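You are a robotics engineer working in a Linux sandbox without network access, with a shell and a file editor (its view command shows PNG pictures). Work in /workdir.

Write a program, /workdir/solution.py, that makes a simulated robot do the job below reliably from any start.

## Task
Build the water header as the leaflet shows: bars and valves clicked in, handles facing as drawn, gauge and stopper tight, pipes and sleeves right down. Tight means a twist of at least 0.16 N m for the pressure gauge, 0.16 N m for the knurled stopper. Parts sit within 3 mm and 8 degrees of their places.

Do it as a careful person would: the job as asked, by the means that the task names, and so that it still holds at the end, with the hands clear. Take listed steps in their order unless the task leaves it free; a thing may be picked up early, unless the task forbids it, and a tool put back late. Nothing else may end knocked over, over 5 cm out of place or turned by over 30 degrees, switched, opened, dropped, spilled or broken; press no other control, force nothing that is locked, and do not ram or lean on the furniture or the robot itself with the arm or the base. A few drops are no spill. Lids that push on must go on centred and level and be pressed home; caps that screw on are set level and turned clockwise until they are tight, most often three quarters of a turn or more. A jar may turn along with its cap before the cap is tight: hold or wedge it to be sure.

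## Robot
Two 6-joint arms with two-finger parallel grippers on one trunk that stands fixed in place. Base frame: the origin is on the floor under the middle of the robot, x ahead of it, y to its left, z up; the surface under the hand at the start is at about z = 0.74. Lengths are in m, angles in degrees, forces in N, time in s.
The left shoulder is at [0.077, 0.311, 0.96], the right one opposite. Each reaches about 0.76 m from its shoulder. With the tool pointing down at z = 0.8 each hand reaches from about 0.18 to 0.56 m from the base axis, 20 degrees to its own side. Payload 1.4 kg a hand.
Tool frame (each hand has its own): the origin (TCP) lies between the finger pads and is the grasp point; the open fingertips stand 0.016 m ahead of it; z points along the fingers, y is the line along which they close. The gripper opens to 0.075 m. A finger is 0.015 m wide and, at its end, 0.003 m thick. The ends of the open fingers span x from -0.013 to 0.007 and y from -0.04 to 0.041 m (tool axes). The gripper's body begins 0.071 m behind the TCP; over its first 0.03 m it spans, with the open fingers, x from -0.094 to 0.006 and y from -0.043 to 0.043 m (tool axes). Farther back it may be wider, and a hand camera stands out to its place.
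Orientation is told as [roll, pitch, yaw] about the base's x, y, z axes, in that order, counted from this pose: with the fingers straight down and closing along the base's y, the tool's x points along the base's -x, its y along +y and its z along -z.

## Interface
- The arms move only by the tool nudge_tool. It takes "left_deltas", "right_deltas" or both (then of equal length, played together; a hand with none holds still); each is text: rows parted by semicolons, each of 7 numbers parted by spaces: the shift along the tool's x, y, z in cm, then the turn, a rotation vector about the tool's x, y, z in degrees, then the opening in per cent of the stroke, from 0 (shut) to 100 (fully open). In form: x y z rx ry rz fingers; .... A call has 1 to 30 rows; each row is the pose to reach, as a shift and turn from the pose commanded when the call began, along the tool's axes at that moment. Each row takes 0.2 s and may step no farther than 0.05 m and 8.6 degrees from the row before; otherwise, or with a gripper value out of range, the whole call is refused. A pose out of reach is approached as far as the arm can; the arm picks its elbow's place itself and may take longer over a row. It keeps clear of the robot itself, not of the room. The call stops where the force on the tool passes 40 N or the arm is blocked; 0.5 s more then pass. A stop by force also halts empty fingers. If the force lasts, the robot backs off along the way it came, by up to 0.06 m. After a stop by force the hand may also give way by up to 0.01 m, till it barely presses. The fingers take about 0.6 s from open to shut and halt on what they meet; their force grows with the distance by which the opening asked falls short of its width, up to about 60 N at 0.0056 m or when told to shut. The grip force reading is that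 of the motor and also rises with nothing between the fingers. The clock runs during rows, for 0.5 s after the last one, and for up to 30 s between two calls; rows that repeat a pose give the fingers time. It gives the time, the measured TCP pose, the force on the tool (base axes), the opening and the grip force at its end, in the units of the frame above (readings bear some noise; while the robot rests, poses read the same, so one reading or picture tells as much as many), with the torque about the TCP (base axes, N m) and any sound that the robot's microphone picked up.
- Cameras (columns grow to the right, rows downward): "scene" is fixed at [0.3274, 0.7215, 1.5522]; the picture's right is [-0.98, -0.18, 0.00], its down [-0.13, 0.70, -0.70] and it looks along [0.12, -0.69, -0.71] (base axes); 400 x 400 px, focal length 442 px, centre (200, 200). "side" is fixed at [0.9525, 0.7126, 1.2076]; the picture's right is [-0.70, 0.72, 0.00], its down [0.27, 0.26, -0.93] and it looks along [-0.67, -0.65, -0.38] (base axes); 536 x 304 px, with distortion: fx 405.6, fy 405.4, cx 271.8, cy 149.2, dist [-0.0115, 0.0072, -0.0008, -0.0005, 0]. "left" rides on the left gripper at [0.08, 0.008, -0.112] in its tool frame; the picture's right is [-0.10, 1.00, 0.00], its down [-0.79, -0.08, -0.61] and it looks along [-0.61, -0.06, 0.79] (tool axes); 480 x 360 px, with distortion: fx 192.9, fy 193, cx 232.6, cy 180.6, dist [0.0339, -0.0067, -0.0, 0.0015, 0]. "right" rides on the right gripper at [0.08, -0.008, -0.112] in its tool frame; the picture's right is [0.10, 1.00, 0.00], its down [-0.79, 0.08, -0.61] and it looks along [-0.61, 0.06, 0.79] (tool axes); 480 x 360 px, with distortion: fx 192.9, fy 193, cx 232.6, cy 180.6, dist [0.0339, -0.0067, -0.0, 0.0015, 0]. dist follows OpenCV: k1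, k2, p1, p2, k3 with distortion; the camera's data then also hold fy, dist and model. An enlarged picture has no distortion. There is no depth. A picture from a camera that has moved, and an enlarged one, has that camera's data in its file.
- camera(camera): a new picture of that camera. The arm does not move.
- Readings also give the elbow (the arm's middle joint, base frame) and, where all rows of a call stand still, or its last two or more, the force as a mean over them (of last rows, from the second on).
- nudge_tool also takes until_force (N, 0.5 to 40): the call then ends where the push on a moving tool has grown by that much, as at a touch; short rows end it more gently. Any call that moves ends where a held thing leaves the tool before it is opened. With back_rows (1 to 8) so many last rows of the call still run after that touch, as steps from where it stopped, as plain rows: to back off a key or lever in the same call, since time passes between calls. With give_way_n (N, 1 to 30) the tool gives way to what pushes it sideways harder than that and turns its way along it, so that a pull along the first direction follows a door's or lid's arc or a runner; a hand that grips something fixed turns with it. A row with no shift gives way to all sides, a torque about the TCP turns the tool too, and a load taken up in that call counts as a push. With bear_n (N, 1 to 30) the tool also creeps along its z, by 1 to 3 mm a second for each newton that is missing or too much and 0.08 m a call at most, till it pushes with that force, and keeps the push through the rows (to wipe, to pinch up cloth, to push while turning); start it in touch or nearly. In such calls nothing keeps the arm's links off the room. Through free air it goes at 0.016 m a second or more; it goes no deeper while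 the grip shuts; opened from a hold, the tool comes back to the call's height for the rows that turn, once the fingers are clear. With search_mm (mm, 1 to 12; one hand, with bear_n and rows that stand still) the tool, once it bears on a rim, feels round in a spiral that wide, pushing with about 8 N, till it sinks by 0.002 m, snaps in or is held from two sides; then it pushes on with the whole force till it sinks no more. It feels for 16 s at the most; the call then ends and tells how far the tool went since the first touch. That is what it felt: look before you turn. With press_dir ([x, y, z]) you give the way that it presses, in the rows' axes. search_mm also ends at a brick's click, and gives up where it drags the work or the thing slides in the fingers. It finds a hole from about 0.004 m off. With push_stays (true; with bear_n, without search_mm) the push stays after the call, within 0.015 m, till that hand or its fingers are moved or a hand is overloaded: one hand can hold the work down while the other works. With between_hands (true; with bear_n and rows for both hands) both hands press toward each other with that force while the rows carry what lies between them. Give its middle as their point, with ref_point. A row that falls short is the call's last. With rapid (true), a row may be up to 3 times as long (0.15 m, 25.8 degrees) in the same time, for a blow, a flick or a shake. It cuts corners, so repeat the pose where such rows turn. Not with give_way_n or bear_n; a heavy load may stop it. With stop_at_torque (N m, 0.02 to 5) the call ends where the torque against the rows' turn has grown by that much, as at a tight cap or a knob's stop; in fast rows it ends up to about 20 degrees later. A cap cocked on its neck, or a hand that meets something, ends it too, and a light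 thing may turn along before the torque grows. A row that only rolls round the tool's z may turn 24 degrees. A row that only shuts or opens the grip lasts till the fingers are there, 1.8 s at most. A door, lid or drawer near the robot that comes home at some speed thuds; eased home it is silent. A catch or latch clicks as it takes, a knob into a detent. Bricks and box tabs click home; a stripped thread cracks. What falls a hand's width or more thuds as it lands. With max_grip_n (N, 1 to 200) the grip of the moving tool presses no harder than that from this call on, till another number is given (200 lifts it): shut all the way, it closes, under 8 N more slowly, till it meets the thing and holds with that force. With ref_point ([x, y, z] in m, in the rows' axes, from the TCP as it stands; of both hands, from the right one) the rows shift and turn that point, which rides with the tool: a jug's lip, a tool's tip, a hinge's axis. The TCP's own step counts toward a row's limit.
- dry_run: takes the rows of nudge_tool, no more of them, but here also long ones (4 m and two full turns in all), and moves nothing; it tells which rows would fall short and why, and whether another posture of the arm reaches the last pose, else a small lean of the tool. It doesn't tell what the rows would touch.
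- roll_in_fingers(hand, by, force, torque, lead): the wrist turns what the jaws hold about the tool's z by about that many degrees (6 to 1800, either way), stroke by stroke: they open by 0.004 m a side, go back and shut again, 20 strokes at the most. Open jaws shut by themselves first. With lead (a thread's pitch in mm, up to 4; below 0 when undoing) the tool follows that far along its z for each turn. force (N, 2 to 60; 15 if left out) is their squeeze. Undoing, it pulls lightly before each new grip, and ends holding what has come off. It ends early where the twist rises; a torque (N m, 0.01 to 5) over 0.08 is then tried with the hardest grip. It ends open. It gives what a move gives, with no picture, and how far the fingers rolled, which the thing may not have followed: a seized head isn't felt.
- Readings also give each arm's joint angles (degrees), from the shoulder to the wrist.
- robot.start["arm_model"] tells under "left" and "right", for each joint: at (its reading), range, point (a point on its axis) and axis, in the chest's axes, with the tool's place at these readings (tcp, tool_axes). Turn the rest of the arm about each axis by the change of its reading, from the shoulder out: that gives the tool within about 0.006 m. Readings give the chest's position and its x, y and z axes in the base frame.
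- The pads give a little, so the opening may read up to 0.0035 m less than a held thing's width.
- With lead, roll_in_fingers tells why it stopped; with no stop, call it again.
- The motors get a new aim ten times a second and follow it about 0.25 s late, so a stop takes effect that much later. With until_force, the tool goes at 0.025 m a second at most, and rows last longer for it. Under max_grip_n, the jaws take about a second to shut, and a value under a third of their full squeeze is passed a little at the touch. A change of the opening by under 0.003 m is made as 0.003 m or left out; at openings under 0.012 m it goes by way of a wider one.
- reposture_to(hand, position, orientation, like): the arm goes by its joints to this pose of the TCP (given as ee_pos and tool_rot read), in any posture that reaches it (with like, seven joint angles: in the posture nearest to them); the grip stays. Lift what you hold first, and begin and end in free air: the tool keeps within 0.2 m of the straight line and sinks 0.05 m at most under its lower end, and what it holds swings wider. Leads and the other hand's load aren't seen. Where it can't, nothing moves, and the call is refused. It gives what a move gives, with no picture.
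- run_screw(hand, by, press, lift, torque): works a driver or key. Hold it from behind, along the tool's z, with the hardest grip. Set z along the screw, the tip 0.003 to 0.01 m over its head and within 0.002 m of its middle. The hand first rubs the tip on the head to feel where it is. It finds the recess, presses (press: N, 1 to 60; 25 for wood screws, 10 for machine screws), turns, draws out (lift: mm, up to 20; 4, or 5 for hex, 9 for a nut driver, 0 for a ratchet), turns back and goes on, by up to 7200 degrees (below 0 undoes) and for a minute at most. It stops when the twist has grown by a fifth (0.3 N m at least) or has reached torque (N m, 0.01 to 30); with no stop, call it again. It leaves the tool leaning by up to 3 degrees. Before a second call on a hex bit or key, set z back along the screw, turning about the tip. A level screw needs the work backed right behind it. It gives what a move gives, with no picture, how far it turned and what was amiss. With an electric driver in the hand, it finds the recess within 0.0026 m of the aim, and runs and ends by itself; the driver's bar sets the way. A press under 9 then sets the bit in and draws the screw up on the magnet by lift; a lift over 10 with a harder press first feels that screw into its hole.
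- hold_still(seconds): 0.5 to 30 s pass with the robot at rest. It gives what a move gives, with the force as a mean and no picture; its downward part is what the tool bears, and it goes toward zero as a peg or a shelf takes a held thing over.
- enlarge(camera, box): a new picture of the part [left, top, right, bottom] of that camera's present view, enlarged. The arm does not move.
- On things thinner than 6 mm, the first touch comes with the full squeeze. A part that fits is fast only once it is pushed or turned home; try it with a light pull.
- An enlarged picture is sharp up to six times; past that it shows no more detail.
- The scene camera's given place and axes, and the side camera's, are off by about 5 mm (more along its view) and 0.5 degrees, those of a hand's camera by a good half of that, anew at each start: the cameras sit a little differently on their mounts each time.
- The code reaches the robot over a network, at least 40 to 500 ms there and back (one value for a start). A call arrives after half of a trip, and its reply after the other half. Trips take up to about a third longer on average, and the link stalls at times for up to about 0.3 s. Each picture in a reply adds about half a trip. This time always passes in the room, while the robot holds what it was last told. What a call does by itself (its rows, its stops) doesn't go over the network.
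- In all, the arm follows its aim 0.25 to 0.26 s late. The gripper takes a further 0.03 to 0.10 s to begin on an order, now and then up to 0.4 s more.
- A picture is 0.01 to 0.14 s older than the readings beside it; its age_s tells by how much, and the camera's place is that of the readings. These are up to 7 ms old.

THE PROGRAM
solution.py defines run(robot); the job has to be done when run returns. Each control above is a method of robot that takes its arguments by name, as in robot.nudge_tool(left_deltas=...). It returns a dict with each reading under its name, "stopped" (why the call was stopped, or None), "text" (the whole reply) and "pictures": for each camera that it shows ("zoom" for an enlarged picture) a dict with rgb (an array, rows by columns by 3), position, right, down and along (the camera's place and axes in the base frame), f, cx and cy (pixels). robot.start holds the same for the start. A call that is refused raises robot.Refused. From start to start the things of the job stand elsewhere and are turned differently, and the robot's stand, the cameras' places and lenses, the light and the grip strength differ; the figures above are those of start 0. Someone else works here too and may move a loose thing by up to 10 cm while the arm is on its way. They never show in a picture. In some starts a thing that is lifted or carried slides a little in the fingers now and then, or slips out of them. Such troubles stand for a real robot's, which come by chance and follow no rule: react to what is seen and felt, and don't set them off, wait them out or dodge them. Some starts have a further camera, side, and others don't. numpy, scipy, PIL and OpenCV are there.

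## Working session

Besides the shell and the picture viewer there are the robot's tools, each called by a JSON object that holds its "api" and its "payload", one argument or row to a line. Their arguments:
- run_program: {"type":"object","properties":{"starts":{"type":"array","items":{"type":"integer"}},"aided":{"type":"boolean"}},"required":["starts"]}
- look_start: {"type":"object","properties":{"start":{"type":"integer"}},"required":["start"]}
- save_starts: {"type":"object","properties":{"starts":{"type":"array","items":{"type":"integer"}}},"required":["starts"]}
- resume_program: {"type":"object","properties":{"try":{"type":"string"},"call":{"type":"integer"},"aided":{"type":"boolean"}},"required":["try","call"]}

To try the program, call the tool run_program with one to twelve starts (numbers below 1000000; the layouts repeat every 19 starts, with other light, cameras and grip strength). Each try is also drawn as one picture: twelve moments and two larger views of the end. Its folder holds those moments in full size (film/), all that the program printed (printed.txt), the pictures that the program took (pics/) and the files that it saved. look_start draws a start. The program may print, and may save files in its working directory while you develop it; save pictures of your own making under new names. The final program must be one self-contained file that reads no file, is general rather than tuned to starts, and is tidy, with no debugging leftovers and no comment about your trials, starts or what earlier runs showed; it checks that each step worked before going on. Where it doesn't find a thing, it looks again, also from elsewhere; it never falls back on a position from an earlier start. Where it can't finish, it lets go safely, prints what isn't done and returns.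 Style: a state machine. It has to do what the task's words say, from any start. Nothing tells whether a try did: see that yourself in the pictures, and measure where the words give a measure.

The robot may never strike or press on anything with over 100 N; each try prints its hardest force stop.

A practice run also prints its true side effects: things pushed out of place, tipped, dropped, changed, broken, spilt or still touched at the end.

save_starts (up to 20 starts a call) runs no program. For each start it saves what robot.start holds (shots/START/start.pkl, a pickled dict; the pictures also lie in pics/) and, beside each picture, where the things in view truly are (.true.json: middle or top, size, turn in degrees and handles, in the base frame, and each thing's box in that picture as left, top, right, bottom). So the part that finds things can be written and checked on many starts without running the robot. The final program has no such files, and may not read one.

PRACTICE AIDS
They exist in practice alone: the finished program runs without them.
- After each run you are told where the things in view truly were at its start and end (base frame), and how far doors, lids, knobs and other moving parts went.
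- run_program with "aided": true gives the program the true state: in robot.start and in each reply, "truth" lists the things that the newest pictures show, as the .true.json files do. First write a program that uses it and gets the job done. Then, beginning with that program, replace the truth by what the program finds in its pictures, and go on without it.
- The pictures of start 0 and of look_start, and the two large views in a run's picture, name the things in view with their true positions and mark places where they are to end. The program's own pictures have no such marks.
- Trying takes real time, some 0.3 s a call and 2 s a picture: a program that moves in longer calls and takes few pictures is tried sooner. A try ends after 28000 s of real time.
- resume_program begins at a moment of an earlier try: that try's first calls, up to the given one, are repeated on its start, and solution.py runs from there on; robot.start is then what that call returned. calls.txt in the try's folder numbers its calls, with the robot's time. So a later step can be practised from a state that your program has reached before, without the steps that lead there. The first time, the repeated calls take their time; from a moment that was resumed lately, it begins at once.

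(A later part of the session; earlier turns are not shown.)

```bash
cd /workdir; ls; ls runs | tail -20; wc -l src/*.py
```

```text
L
M
P
Q
S
T
TR
bak
build.py
data
debug.py
dev.py
ed.py
exp
pics
runs
shots
solution.py
src
start0
tmp
046_start51
046_start54
046_start56
046_start57
047_start42
047_start47
047_start51
047_start57
048_start47
048_start61
048_start63
048_start65
049_start59
049_start60
049_start64
049_start67
049_start68
049_start69
049_start71
049_start72
   127 src/00_head.py
   269 src/10_solids.py
    80 src/15_shapes.py
   332 src/20_arm.py
    40 src/25_colours.py
   306 src/30_vision.py
   207 src/35_finder.py
    73 src/40_plan.py
   407 src/42_kinds.py
   305 src/45_cell.py
   153 src/50_chart.py
   424 src/60_skills.py
   281 src/70_job.py
  3004 total
## 02:00 29 Dec: tint BEFORE mount fit (was a bug); lane(); clicks count; right_up; doubted queue; robust find_board/tray
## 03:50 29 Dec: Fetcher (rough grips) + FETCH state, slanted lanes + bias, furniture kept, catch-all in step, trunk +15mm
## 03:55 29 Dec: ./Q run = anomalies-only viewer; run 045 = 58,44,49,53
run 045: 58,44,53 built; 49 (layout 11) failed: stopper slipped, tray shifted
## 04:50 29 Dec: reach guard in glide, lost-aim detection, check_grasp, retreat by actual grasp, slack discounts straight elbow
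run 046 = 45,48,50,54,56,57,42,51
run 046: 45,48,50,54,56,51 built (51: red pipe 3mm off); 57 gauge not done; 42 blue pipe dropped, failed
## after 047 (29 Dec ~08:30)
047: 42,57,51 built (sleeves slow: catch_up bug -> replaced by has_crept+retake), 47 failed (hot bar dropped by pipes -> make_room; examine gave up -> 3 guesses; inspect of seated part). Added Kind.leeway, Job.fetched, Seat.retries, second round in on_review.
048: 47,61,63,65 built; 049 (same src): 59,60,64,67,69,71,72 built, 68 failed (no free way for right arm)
```

```bash
cd /workdir; cat src/00_head.py src/10_solids.py src/15_shapes.py src/20_arm.py
```

```text
"""Builds the water header of the leaflet with two arms and their hand cameras.

Every thing on the bench has a simple solid model. The models are fitted to the
edges in the pictures, which tells where the parts, the board and the hands
truly are. A state machine then takes the parts through the leaflet's steps.
"""
from contextlib import contextmanager, suppress
from copy import copy
from dataclasses import dataclass, replace
from enum import Enum
from functools import cached_property
from itertools import chain, combinations, islice, product, zip_longest

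import numpy as np
import cv2
from scipy.spatial import ConvexHull
from scipy.spatial.transform import Rotation

MM = 0.001
DEG = np.pi / 180
HANDS = ("left", "right")
X, Y, Z = np.eye(3)
BENCH_Z = 0.74
RNG = np.random.default_rng(0)


# ---------------------------------------------------------------- poses

def norm(v):
    return np.sqrt((np.asarray(v) ** 2).sum(-1))


def unit(v):
    return np.asarray(v) / np.maximum(norm(v), 1e-12)[..., None]


def turn(vector):
    """Rotation matrices of rotation vectors."""
    angle = norm(vector)[..., None, None]
    skew = np.cross(np.eye(3), unit(vector)[..., None, :])
    return np.eye(3) + np.sin(angle) * skew + (1 - np.cos(angle)) * skew @ skew


def turn_vector(matrix):
    return Rotation.from_matrix(matrix.reshape(-1, 3, 3)).as_rotvec().reshape(matrix.shape[:-1])


def transposed(matrix):
    return np.swapaxes(matrix, -1, -2)


def turn_onto(a, b):
    """The shortest rotation that takes direction a to direction b."""
    axis = np.cross(a, b)
    return turn(unit(axis) * np.arctan2(norm(axis), (a * b).sum(-1))[..., None])


def angle_between(a, b):
    return np.arctan2(norm(np.cross(a, b)), (a * b).sum(-1))


def wrap(angle):
    return (angle + np.pi) % (2 * np.pi) - np.pi


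def pose(place=(0, 0, 0), axes=np.eye(3)):
    place, axes = np.asarray(place, float), np.asarray(axes)
    out = np.zeros(np.broadcast_shapes(place.shape[:-1], axes.shape[:-2]) + (4, 4))
    out[..., :3, :3], out[..., :3, 3], out[..., 3, 3] = axes, place, 1
    return out


def spun(angle):
    return pose(axes=turn(np.multiply.outer(angle, Z)))


def inverse(frame):
    return np.linalg.inv(frame)


def carry(frame, points):
    """Points given in a frame, told in that frame's parent."""
    points = np.asarray(points, float)
    if points.ndim == 1:
        return frame[..., :3, :3] @ points + frame[..., :3, 3]
    return points @ transposed(frame[..., :3, :3]) + frame[..., None, :3, 3]


def shifted(frame, shift):
    return pose(shift) @ frame


def twist_about(twist, centre):
    """The motion that turns by twist[3:] about a centre and shifts by twist[:3]."""
    axes = turn(twist[..., 3:])
    return pose(centre + twist[..., :3] - (axes @ centre[..., None])[..., 0], axes)


def turned(frame, vector, centre):
    vector = np.asarray(vector, float)
    return twist_about(np.concatenate([0 * vector, vector], -1), centre) @ frame


def difference(new, old):
    """Shift and turn from one pose to another, in base axes."""
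    return np.concatenate([(new - old)[..., :3, 3], turn_vector(new[..., :3, :3] @ transposed(old[..., :3, :3]))], -1)


def blend(a, b, share):
    step = difference(b, a) * np.asarray(share)[..., None]
    return pose(a[:3, 3] + step[..., :3], turn(step[..., 3:]) @ a[:3, :3])


def twist_pose(twist):
    return pose(twist[..., :3], turn(twist[..., 3:]))


def doubt(across, up, lean, spin):
    """Covariance of a pose from its spreads in mm and degrees."""
    return np.diag(np.r_[np.array([across, across, up]) * MM, np.array([lean, lean, spin]) * DEG] ** 2)


def turned_doubt(cov, axes):
    both = np.kron(np.eye(2), axes)
    return both @ cov @ both.T


# ---------------------------------------------------------------- solids

BENCH, WOOD, BRASS, COPPER, RED, BLUE, DARK, PALE, STEEL, PAPER, SHADE, ANY = range(12)


class Solid:
    """A convex block of up to eight faces, or a cylinder along its own z."""

    def __init__(self, material, frame, half, radius=0.0, bore=0.0, corners=None, crisp=1.0):
        self.material, self.frame, self.half = material, frame, half
        self.radius, self.bore, self.crisp = radius, bore, crisp
        self.planes = np.tile([0, 0, 1, -9.0], (8, 1))
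        if corners is None:
            self.planes[:2] = [[0, 0, 1, -half[2]], [0, 0, -1, -half[2]]]
            self.reach = np.hypot(radius, half[2])
            self.edges = self.rims()
            corners = np.vstack([radius * circle(12) + half[2] * end for end in (Z, -Z)])
        else:
            self.hull = ConvexHull(corners)
            first = np.unique(self.hull.equations.round(4) + 0.0, axis=0, return_index=True)[1]
            self.planes[:len(first)] = self.hull.equations[first]
            self.reach = norm(corners).max()
            self.edges = self.creases()
        self.corners = carry(frame, corners)

    def rims(self):
        """Rows of point, direction and the two faces' normals, one for each mm of edge."""
        rows = []
        for radius in filter(None, (self.radius, self.bore)):
            out = circle(int(2 * np.pi * radius / MM))
            for end in (Z, -Z):
                cap = np.broadcast_to(end, out.shape)
                wall = out if radius == self.radius else cap
                rows.append(np.c_[radius * out + self.half[2] * end, np.cross(Z, out), cap, wall])
        return np.vstack(rows)

    def creases(self):
        hull, rows = self.hull, [np.zeros((0, 12))]
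        for face, others in enumerate(hull.neighbors):
            for other in others[others > face] if self.crisp else ():
                one, two = hull.equations[[face, other], :3]
                a, b = hull.points[np.intersect1d(hull.simplices[face], hull.simplices[other])]
                count = int(norm(b - a) / MM)
                if one @ two < 0.99 and count > 2:
                    points = np.linspace(a, b, count + 1)[1:-1]
                    rows.append(np.c_[points, np.tile(np.r_[unit(b - a), one, two], (count - 1, 1))])
        return np.vstack(rows)

    def skin(self, step):
        """Points spread over the surface, in the shape's frame."""
        if self.radius:
            ring = circle(max(6, int(2 * np.pi * self.radius / step))) * self.radius
            levels = np.linspace(-1, 1, 2 + int(2 * self.half[2] / step)) * self.half[2]
            points = [ring + z * Z for z in levels] + [ring[::2] / 2 + z * Z for z in levels[[0, -1]]]
        else:
            points = [self.hull.points]
            for a, b, c in self.hull.points[self.hull.simplices]:
                n = 1 + int(1.3 * max(norm(b - a), norm(c - a), norm(c - b)) / step)
                i, j = np.triu_indices(n + 1)
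                points.append(a + np.outer(i / n, b - a) + np.outer(1 - j / n, c - a))
        points = np.vstack(points)
        return carry(self.frame, points[np.unique((1.3 * points / step).round(), axis=0, return_index=True)[1]])


def circle(count):
    angles = np.arange(count) * 2 * np.pi / count
    return np.c_[np.cos(angles), np.sin(angles), 0 * angles]


def block(material, corners, crisp=1.0):
    """The convex hull of corners given in mm."""
    corners = np.array(corners, float) * MM
    low, high = corners.min(0), corners.max(0)
    middle = (low + high) / 2
    return Solid(material, pose(middle), (high - low) / 2, corners=corners - middle, crisp=crisp)


def box(material, xs, ys, zs, crisp=1.0):
    return block(material, [(x, y, z) for x in xs for y in ys for z in zs], crisp)


def nut(material, flats, zs, y=0.0, spin=0.0, crisp=1.0):
    ring = circle(6) @ turn(spin * DEG * Z).T * flats / np.sqrt(3)
    return block(material, np.vstack([ring + [0, y, z] for z in zs]), crisp)


def rod(material, radius, span, axis=Z, at=(0, 0, 0), bore=0.0, crisp=1.0):
    frame = pose((np.array(at) + axis * np.mean(span)) * MM, turn_onto(Z, axis))
    half = np.array([radius, radius, abs(span[1] - span[0]) / 2]) * MM
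    return Solid(material, frame, half, radius * MM, bore * MM, crisp=crisp)


class Shape:
    """Solids joined rigidly."""

    FIELDS = ("material", "frame", "half", "radius", "bore", "crisp", "planes", "reach")

    def __init__(self, solids):
        self.solids = solids
        for name in self.FIELDS:
            setattr(self, name, np.array([getattr(s, name) for s in solids]))
        centres = self.frame[:, :3, 3]
        spans = (abs(self.frame[:, :3, :3]) @ self.half[..., None])[..., 0]
        self.low, self.high = (centres - spans).min(0), (centres + spans).max(0)
        self.middle, self.size = (self.low + self.high) / 2, norm(self.high - self.low) / 2
        self.centroid = np.average(centres, 0, self.half.prod(1))
        self.round = bool(self.radius.all())
        self.reversible = self.round and len(solids) == 1
        self.flat = (self.high - self.low)[0] > 0.06
        self.skins = {}

    def skin(self, step):
        if step not in self.skins:
            self.skins[step] = np.vstack([s.skin(step) for s in self.solids])
        return self.skins[step]

    @cached_property
    def swatches(self):
        """Points on the surface with their normals, materials and signs; rare materials get more than their share."""
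        scene, ways, rows = Scene([Body("", self, pose())]), unit(RNG.normal(size=(24, 3))), []
        for way in np.vstack([ways, -ways]):
            eye = self.middle + way
            rays = unit(RNG.uniform(self.low, self.high, (150, 3)) - eye)
            depth, solid, material, normal = scene.cast(eye, rays)
            rows.append(np.c_[eye + depth[:, None] * rays, normal, material, 1 + 0 * depth][solid >= 0])
        rows = np.vstack(rows)
        if self.flat:
            rows = np.vstack([self.margin(), rows[np.isin(rows[:, 6], (RED, BLUE))]])
        chosen = [RNG.permutation(np.nonzero(rows[:, 6] == m)[0]) for m in np.unique(rows[:, 6])]
        counts = np.sqrt([len(c) for c in chosen])
        total = 260 if self.flat else 130
        rows = rows[np.concatenate([c[:int(1 + total * n / counts.sum())] for c, n in zip(chosen, counts)])]
        return rows[:, :3], rows[:, 3:6], rows[:, 6].astype(int), rows[:, 7].astype(np.int8)

    def margin(self):
        """Swatches just inside the upper face of the first solid, and with the other sign just outside it."""
        solid, ring = self.solids[0], circle(600)[:, :2]
        plane = solid.hull.equations[solid.hull.equations[:, 2].argmax()]
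        corners = solid.corners[abs(solid.hull.points @ plane[:3] + plane[3]) < 1e-6]
        _, spans, axes = np.linalg.svd(corners - corners.mean(0))
        signs = np.resize([1, -1], len(ring))
        halves = spans[:2] / 2 - (signs * RNG.uniform(3 * MM, 20 * MM, len(ring)))[:, None]
        points = corners.mean(0) + ring / abs(ring).max(1)[:, None] * halves @ axes[:2]
        return np.c_[points, np.tile(np.r_[plane[:3], solid.material], (len(ring), 1)), signs]

    @cached_property
    def postures(self):
        """Turns in which the shape may be found, leaving aside a turn about the vertical."""
        if self.high[1] > 0.05:
            return turn(np.outer(np.arange(4) * np.pi / 2, Y))
        lying = turn(np.pi / 2 * Y) @ turn(np.outer(np.arange(8) * np.pi / 4, Z))
        return np.concatenate([lying, [np.eye(3)] * 7, [turn(np.pi * Y)]])

    @cached_property
    def hull(self):
        points = self.skin(max(4 * MM, self.size / 12))
        return points[ConvexHull(points).vertices]


class Body:
    """A shape at a pose; cov tells how well that pose is known (None: exactly)."""

    def __init__(self, name, shape, frame, cov=None, holder=None):
        self.name, self.shape, self.frame, self.cov, self.holder = name, shape, frame, cov, holder
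        self.support = self.seen = self.quality = self.merit = 0.0
        self.inspected = False

    @property
    def middle(self):
        return carry(self.frame, self.shape.middle)

    def corners(self):
        """For each solid, points whose hull it is."""
        return [carry(self.frame, solid.corners) for solid in self.shape.solids]

    def surround(self, margin):
        """Points that enclose the body with a margin."""
        return carry(self.frame, np.array(list(product(*zip(self.shape.low - margin, self.shape.high + margin)))))

    def loosen(self, *spreads):
        if self.cov is not None:
            self.cov = self.cov + doubt(*spreads)

    def rock(self, pivot, angle):
        """Allows for a lean by so many degrees about a pivot."""
        ways = np.c_[np.cross([X, Y], self.middle - pivot), [X, Y]] * angle * DEG
        self.cov = self.cov + ways.T @ ways

    def put(self, frame):
        """Gives the body a new pose; its covariance turns with it."""
        if self.cov is not None:
            self.cov = turned_doubt(self.cov, frame[:3, :3] @ self.frame[:3, :3].T)
        self.frame = frame


class Scene:
    """The solids of several bodies in the base frame, for rays and distances."""

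    def __init__(self, bodies):
        self.bodies = bodies
        for name in Shape.FIELDS:
            setattr(self, name, np.concatenate([getattr(b.shape, name) for b in bodies]))
        self.solids = [s for b in bodies for s in b.shape.solids]
        self.owner = np.concatenate([[i] * len(b.shape.solids) for i, b in enumerate(bodies)])
        self.frame = np.array([b.frame for b in bodies])[self.owner] @ self.frame
        self.axes, self.centre = self.frame[:, :3, :3], self.frame[:, :3, 3]

    def cast(self, eye, rays):
        """Depth, solid, material and normal of what unit rays from one eye meet first."""
        towards = self.centre - eye
        slack = (towards ** 2).sum(1) - self.reach ** 2
        ray, solid = np.nonzero(rays @ towards.T > np.where(slack > 0, np.sqrt(abs(slack)), -9))
        start = np.einsum("mi,mij->mj", -towards, self.axes)
        height = (np.einsum("mki,mi->mk", self.planes[..., :3], start) + self.planes[..., 3])[solid]
        start, way = start[solid], np.einsum("ni,nij->nj", rays[ray], self.axes[solid])
        normals = self.planes[solid, :, :3]
        rate = np.einsum("nki,ni->nk", normals, way) + 1e-12
        times = -height / rate
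        entries = np.where(rate < 0, times, -9)
        enter, leave = entries.max(1), np.where(rate > 0, times, 9).min(1)
        normal = normals[np.arange(len(ray)), entries.argmax(1)]
        radius = np.where(self.radius[solid] > 0, self.radius[solid], 99)
        a = (way[:, :2] ** 2).sum(1) + 1e-12
        b = (way[:, :2] * start[:, :2]).sum(1)
        square = b * b - a * ((start[:, :2] ** 2).sum(1) - radius ** 2)
        root = np.sqrt(abs(square))
        on_wall = (-b - root) / a > enter
        enter = np.where(on_wall, (-b - root) / a, enter)
        met = (square > 0) & (enter > 0) & (enter < np.minimum(leave, (root - b) / a))
        inside = norm((start + enter[:, None] * way)[:, :2]) < self.bore[solid]
        enter = np.where(inside, (np.sqrt(abs(square - a * (radius ** 2 - self.bore[solid] ** 2))) - b) / a, enter)
        outward = unit((start + enter[:, None] * way) * [1, 1, 0])
< truncated lines 360-504 >
...] * fore[..., 2] + LENGTHS[2] * wrist[..., 2]
    tool = wrist @ turn(q[..., 4:5] * X) @ turn(q[..., 5:] * Z)
    return pose(shoulder, upper), pose(elbow, fore), pose(centre, wrist), pose(centre + tool @ WRIST_TO_TCP, tool)


def tool_frame(hand, q):
    return link_frames(hand, q)[3]


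def joint_angles(hand, frames):
    """Joint angles for tool frames; a frame out of reach gets a straight elbow, which is past its limit."""
    axes = frames[..., :3, :3]
    centre = frames[..., :3, 3] - axes @ WRIST_TO_TCP - SHOULDER[hand]
    swing = np.arctan2(centre[..., 1], centre[..., 0])
    axes = turn(-swing[..., None] * Z) @ axes
    pitch = np.arctan2(axes[..., 0, 2], axes[..., 2, 2]) % (2 * np.pi)
    out = norm(centre[..., :2]) - OUTSET - LENGTHS[2] * np.sin(pitch)
    up = centre[..., 2] - LENGTHS[2] * np.cos(pitch)
    upper, fore = LENGTHS[:2]
    elbow = np.arccos(np.clip((out ** 2 + up ** 2 - upper ** 2 - fore ** 2) / (2 * upper * fore), -1, 1))
    lift = np.arctan2(out, up) - np.arctan2(fore * np.sin(elbow), upper + fore * np.cos(elbow))
    return np.stack([swing, lift, elbow + BEND, pitch - lift - elbow - BEND,
                     np.arcsin(np.clip(-axes[..., 1, 2], -1, 1)), np.arctan2(axes[..., 1, 0], axes[..., 1, 1])], -1)


def slack(q):
    """How far the joints are from their nearest limit; a nearly straight elbow counts for less, as it adds little reach."""
    worth = np.where(np.arange(6) == 2, np.clip(q / (56 * DEG), 0.3, 1), 1)
    return np.minimum((q - LOWEST) * worth, HIGHEST - q).min(-1)


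def leaning(place, azimuth, tilt):
    """A tool frame whose fingers lean from straight down by tilt, towards an azimuth."""
    return pose(place, turn(np.multiply.outer(azimuth, Z)) @ turn(np.multiply.outer(-tilt, Y)) @ DOWN)


class Calibration:
    """A Kalman filter for how the true hand differs from the motors' readings.

    Its state: a twist of the arm's base; the joints' offsets, slopes and play; the links' sag;
    a twist at the tool, and a second one there that fades as the arm moves on.
    """

    SPREAD = np.r_[np.array([11, 11, 2]) * MM, np.array([0.3, 0.3, 1]) * DEG, [2 * DEG] * 6, [0.5 * DEG] * 9, [0.03 * DEG] * 6,
                   [1.5 * MM] * 3, [0.3 * DEG] * 3, [1.4 * MM] * 3, [0.3 * DEG] * 3]
    MIDDLE = np.array([0, 30, 80, 30, 0, 0]) * DEG

    def __init__(self, hand):
        self.hand, self.state, self.cov = hand, 0 * self.SPREAD, np.diag(self.SPREAD ** 2)
        self.state[21], self.flank = 0.07 * DEG, np.zeros(6)
        tips = self.slope(self.MIDDLE + [0, 0, 0, 40 * DEG, 0, 0], np.zeros(3))[:3]
        self.cov -= self.cov @ tips.T @ np.linalg.solve(tips @ self.cov @ tips.T + (7 * MM) ** 2 * np.eye(3), tips @ self.cov)

    def errors(self, q, state):
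        out = state[..., 6:12] + state[..., 12:18] * (q - self.MIDDLE) - state[..., 21:27] * self.flank
        out[..., 1:4] += state[..., 18:21] * (np.sin(link_slopes(q)) - 0.5)
        return out

    def ends(self, state):
        return twist_about(state[..., :6], SHOULDER[self.hand]), twist_pose(state[..., 27:33] + state[..., 33:])

    def frame(self, q, state=None):
        state = self.state if state is None else state
        base, tool = self.ends(state)
        return base @ tool_frame(self.hand, q + self.errors(q, state)) @ tool

    def joints(self, frames):
        """The readings at which the hand truly is at these frames."""
        base, tool = self.ends(self.state)
        true = joint_angles(self.hand, inverse(base) @ frames @ inverse(tool))
        q = true - self.errors(true - self.state[6:12], self.state)
        q[..., 2] = np.where(true[..., 2] < BEND + 6 * DEG, 0, q[..., 2])
        return q

    def slope(self, q, point=PALM.middle):
        """How the hand's turn and a point on it change with the state."""
        moved = self.frame(q, self.state + 1e-5 * np.eye(len(self.state)))
        out = difference(moved, self.frame(q)).T / 1e-5
        out[:3] += np.cross(out[3:].T, self.frame(q)[:3, :3] @ point).T
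        return out

    def doubt(self, q):
        slope = self.slope(q)
        return slope @ self.cov @ slope.T

    def advance(self, step):
        """Follows a step of the joints."""
        self.flank = np.clip(self.flank + step / (0.08 * DEG), -1, 1)
        keep = np.r_[np.ones(33), [np.exp(-abs(step).max() / (25 * DEG))] * 6]
        self.state = self.state * keep
        self.cov = self.cov * np.outer(keep, keep) + np.diag((1 - keep ** 2) * self.SPREAD ** 2)

    def loosen(self, share):
        self.cov = self.cov + np.diag(np.r_[np.zeros(33), share * self.SPREAD[33:]] ** 2)

    def forget(self, share):
        self.cov = self.cov + np.diag((share * self.SPREAD) ** 2)

    def learn(self, q, twist, cov):
        """Takes in a fit that moved the palm by a twist and left this covariance."""
        before = self.doubt(q)
        gain = self.cov @ self.slope(q).T @ np.linalg.inv(before)
        self.state = self.state + gain @ twist
        self.cov = self.cov - 0.97 * gain @ (before - cov) @ gain.T


def probe_points():
    """Rows of point and radius that stand for the palm, and for the links in their own frames."""
    palm = PALM.solids[0].skin(11 * MM)
    motor = [(-0.044, 0, z, 0.036) for z in (-0.105, -0.135, -0.165)]
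    bracket = [(x, 0, -0.122, 0.014) for x in (0, 0.02, 0.04, 0.06)] + [(0.085, 0, -0.123, 0.024)]
    links = [[(0, 0, z, 0.045) for z in np.linspace(0.1, 0.26, 3)], [(0, 0, z, 0.045) for z in np.linspace(0, 0.25, 6)],
             [(-0.04, 0, 0, 0.04), (-0.07, 0, 0, 0.04), (-0.04, 0, -0.05, 0.04)]]
    return [np.array(rows) for rows in links] + [np.vstack([np.c_[palm, [4 * MM] * len(palm)], motor, bracket])]


def finger_points():
    tip, rest = (np.vstack([s.skin(step * MM) for s in solids])
                 for solids, step in ((FINGERS[1].solids[:1], 5), (FINGERS[1].solids[1:], 10)))
    points = np.vstack([tip, rest])
    return np.c_[points, np.clip(-0.05 * points[:, 2], 0, 3 * MM)]


PROBES, FINGER_PROBES = probe_points(), finger_points()


def hand_probes(opening):
    """Rows of point and radius that stand for a hand with its fingers at an opening."""
    return np.vstack([PROBES[3]] + [(FINGER_PROBES + [0, opening / 2, 0, 0]) * [1, side, 1, 1] for side in (-1, 1)])


def camera_frame(picture):
    u, _, v = np.linalg.svd(np.c_[picture["right"], picture["down"], picture["along"]])
    return pose(picture["position"], u @ v)


class Arm:
    """One arm: its readings, the pose last commanded, and where its hand truly is."""

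    def __init__(self, hand, reply):
        self.hand, self.model, self.camera, self.tint = hand, Calibration(hand), CAMERA[hand], np.zeros(3)
        self.palm = Body("palm", PALM, pose(), doubt(1, 1, 1, 1))
        self.fingers = [Body("finger", FINGERS[side], pose(), holder=self.palm) for side in (-1, 1)]
        self.limbs = [Body("limb", shape, pose()) for shape in LINKS + [WRIST_MOTOR, CAMERA_BOX]]
        self.held, self.grasp, self.weight, self.q, self.lens = None, None, 0.0, None, None
        self.lag, self.sticking, self.way = np.array([-DRAG, DRAG]), np.array([STICKING] * 2), np.zeros(6)
        self.read(reply)
        self.sent, self.astray, self.opening = self.reading, True, self.width

    @property
    def frame(self):
        return self.palm.frame

    @property
    def eye(self):
        return carry(self.frame, self.camera[:3, 3])

    @property
    def bodies(self):
        return [self.palm] + self.fingers + self.limbs

    def read(self, reply):
        """Takes the joint angles that agree best with the rounded readings of the joints and of the tool."""
        self.angles, place, euler, self.width, self.force, self.torque = (
            np.array(reply[self.hand + "_" + name])
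            for name in ("joint angles", "ee_pos", "tool_rot", "gripper_width", "ft_force", "torque"))
        side = -1 if self.hand == "left" else 1
        q = (np.delete(self.angles, 2) - [0, 0, 0, 0, 90, 0]) * [side, 1, 1, 1, side, side] * DEG
        told = pose(place, Rotation.from_euler("xyz", euler, degrees=True).as_matrix() @ DOWN)
        frame, weights = tool_frame(self.hand, q), np.array([9, 9, 9, 1, 1, 1])
        slope = difference(tool_frame(self.hand, q + 1e-5 * np.eye(6)), frame) / 1e-5 * weights
        self.take(q + np.linalg.solve(slope @ slope.T + np.eye(6), slope @ (difference(told, frame) * weights)))

    def has_crept(self, picture):
        """Whether the joints have moved on since they were read, to judge by the camera's place told with a picture."""
        return norm(difference(camera_frame(picture), self.reading @ CAMERA[self.hand])[3:]) > 0.22 * DEG

    def take(self, q):
        if self.q is not None:
            self.model.advance(q - self.q)
        self.reading, self.q = tool_frame(self.hand, q), q
        self.arrange(self.model.frame(q))

    def arrange(self, frame):
        """Puts the hand at a frame, with all that rides on it."""
        self.palm.frame = frame
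        gap = self.width + (2 * MM if self.held else 0)
        for side, finger in zip((-1, 1), self.fingers):
            finger.frame = frame @ pose(side * gap / 2 * Y)
        for limb, place in zip(self.limbs, link_frames(self.hand, joint_angles(self.hand, frame))):
            limb.frame = place
        if self.held:
            self.held.put(frame @ inverse(self.grasp))

    def ghosts(self, frame):
        """Bodies that stand for the arm with its hand at a frame."""
        places = link_frames(self.hand, joint_angles(self.hand, frame)) + (frame,)
        return [Body("limb", body.shape, place) for body, place in zip(self.limbs + [self.palm], places)]

    def hold(self, part):
        self.held, part.holder, self.grasp = part, self.palm, inverse(part.frame) @ self.frame

    def let_go(self):
        if self.held:
            self.held.holder = None
        self.held, self.weight = None, 0.0

    def probes(self, frames, opening, load=None):
        """Points and radii that stand for the arm at these tool frames, with a load given in tool axes."""
        hand = np.vstack([hand_probes(opening)] + ([] if load is None else [np.c_[load, 0 * load[:, 0]]]))
        groups = zip(link_frames(self.hand, joint_angles(self.hand, frames))[:3] + (frames,), PROBES[:3] + [hand])
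        points, radii = zip(*((carry(frame, rows[:, :3]), rows[:, 3]) for frame, rows in groups))
        return np.concatenate(points, -2), np.concatenate(radii)

    def load(self):
        return carry(inverse(self.grasp), self.held.shape.skin(8 * MM)) if self.held else None

    def levers(self, q, point):
        """How far a point, given in tool axes, moves for each joint's turn."""
        q = q[..., None, :]
        return (carry(self.model.frame(q + 1e-5 * np.eye(6)), point) - carry(self.model.frame(q), point)) / 1e-5

    def strain(self, q, force, point):
        """How far the soft joints' aims must lie beyond them for the hand to push with a force at a point."""
        return self.levers(q, point) @ force / STIFFNESS

    def droop(self, q):
        """The strain that bears the load's weight."""
        if not self.held:
            return 0 * q
        return self.strain(q, self.weight * Z, carry(inverse(self.grasp), self.held.shape.centroid))

    def aims(self, path):
        """Joint aims that make the dragging joints follow a path of readings; a joint that starts gets a kick."""
        way, out, last = np.zeros(6), [], self.q
        for i, q in enumerate(path):
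            moving = abs(q - last) > 0.06 * DEG
            starting = moving & (np.sign(q - last) != way) & (abs(path[i:i + 4] - last).max(0) > DEG) & (i + 2 < len(path))
            way, last = np.where(moving, np.sign(q - last), way), np.where(moving, q, last)
            out.append(q + self.lag.mean(0) + way * np.where(starting, STICKING, (self.lag[1] - self.lag[0]) / 2))
        self.way = way
        return np.array(out) + self.droop(path)

    def learn_lag(self, aim, start):
        """After a free move: keeps how far each joint that moved has stayed behind its aim, unless that aim is lost."""
        lag = aim - self.q - self.droop(self.q)
        if abs(lag).max() > 4.5 * DEG:
            self.astray = True
            return
        for joint in np.nonzero((self.q - start) * self.way > 0.25 * DEG)[0]:
            way, drag = self.way[joint], DRAG[joint]
            side = int(way > 0)
            seen = np.clip(lag[joint], (way - 0.8) * drag, (way + 0.8) * drag)
            self.lag[side, joint] += 0.4 * (seen - self.lag[side, joint])

    def rest(self):
        """The aims that leave each joint midway between the two ends of its friction."""
        return self.q + self.lag.mean(0) + self.droop(self.q)

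    def miss(self, spot, target, sinking):
        """How far a frame that rides on the tool is off a target, and what each joint does about it.

        With sinking, both hold for the moment when the shoulder alone has lowered it to the target's level.
        """
        q = self.q.copy()
        for _ in range(3 if sinking else 1):
            frame = self.model.frame(q) @ spot
            slope = difference(self.model.frame(q + 1e-5 * np.eye(6)) @ spot, frame) / 1e-5
            error = difference(target, frame)
            q[1] += error[2] / slope[1, 2]
        if sinking:
            slope = slope - np.outer(slope[:, 2] / slope[1, 2], slope[1])
        return error, slope, q[1] - self.q[1]

    def correction(self, error, slope, joints):
        """The steps of those few joints that best undo an error, given how roughly each one steps."""
        best, least = None, np.inf
        for count in range(1, len(joints) + 1):
            for chosen in map(list, combinations(joints, count)):
                some = slope[chosen]
                step = np.linalg.solve(some @ some.T + 1e-5 * np.eye(count), some @ error)
                step /= max(1, abs(step).max() / (1.3 * DEG))
                cost = norm(error - step @ some) ** 2 + 0.12 * ((TAP_SCATTER[chosen] * norm(some)) ** 2).sum()
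                if cost < least:
                    best, least = step @ np.eye(6)[chosen], cost
        return best

    def rows(self, poses):
        """The text of rows for commanded poses."""
        steps = inverse(self.sent) @ poses
        numbers = np.c_[100 * steps[:, :3, 3], turn_vector(steps[:, :3, :3]) / DEG,
                        np.full(len(steps), np.clip(100 * self.opening / STROKE, 0, 100))]
        return ";".join(" ".join("%.3f" % n for n in row) for row in numbers)

    def paced(self, poses):
        """The same poses, with more put between wherever a step is too long for a row."""
        out, last = [], self.sent
        for frame in poses:
            step = difference(frame, last)
            count = int(max(norm(step[:3]) / 0.048, norm(step[3:]) / (8.2 * DEG))) + 1
            out.extend(blend(last, frame, np.arange(1, count + 1) / count))
            last = frame
        return np.array(out)
```

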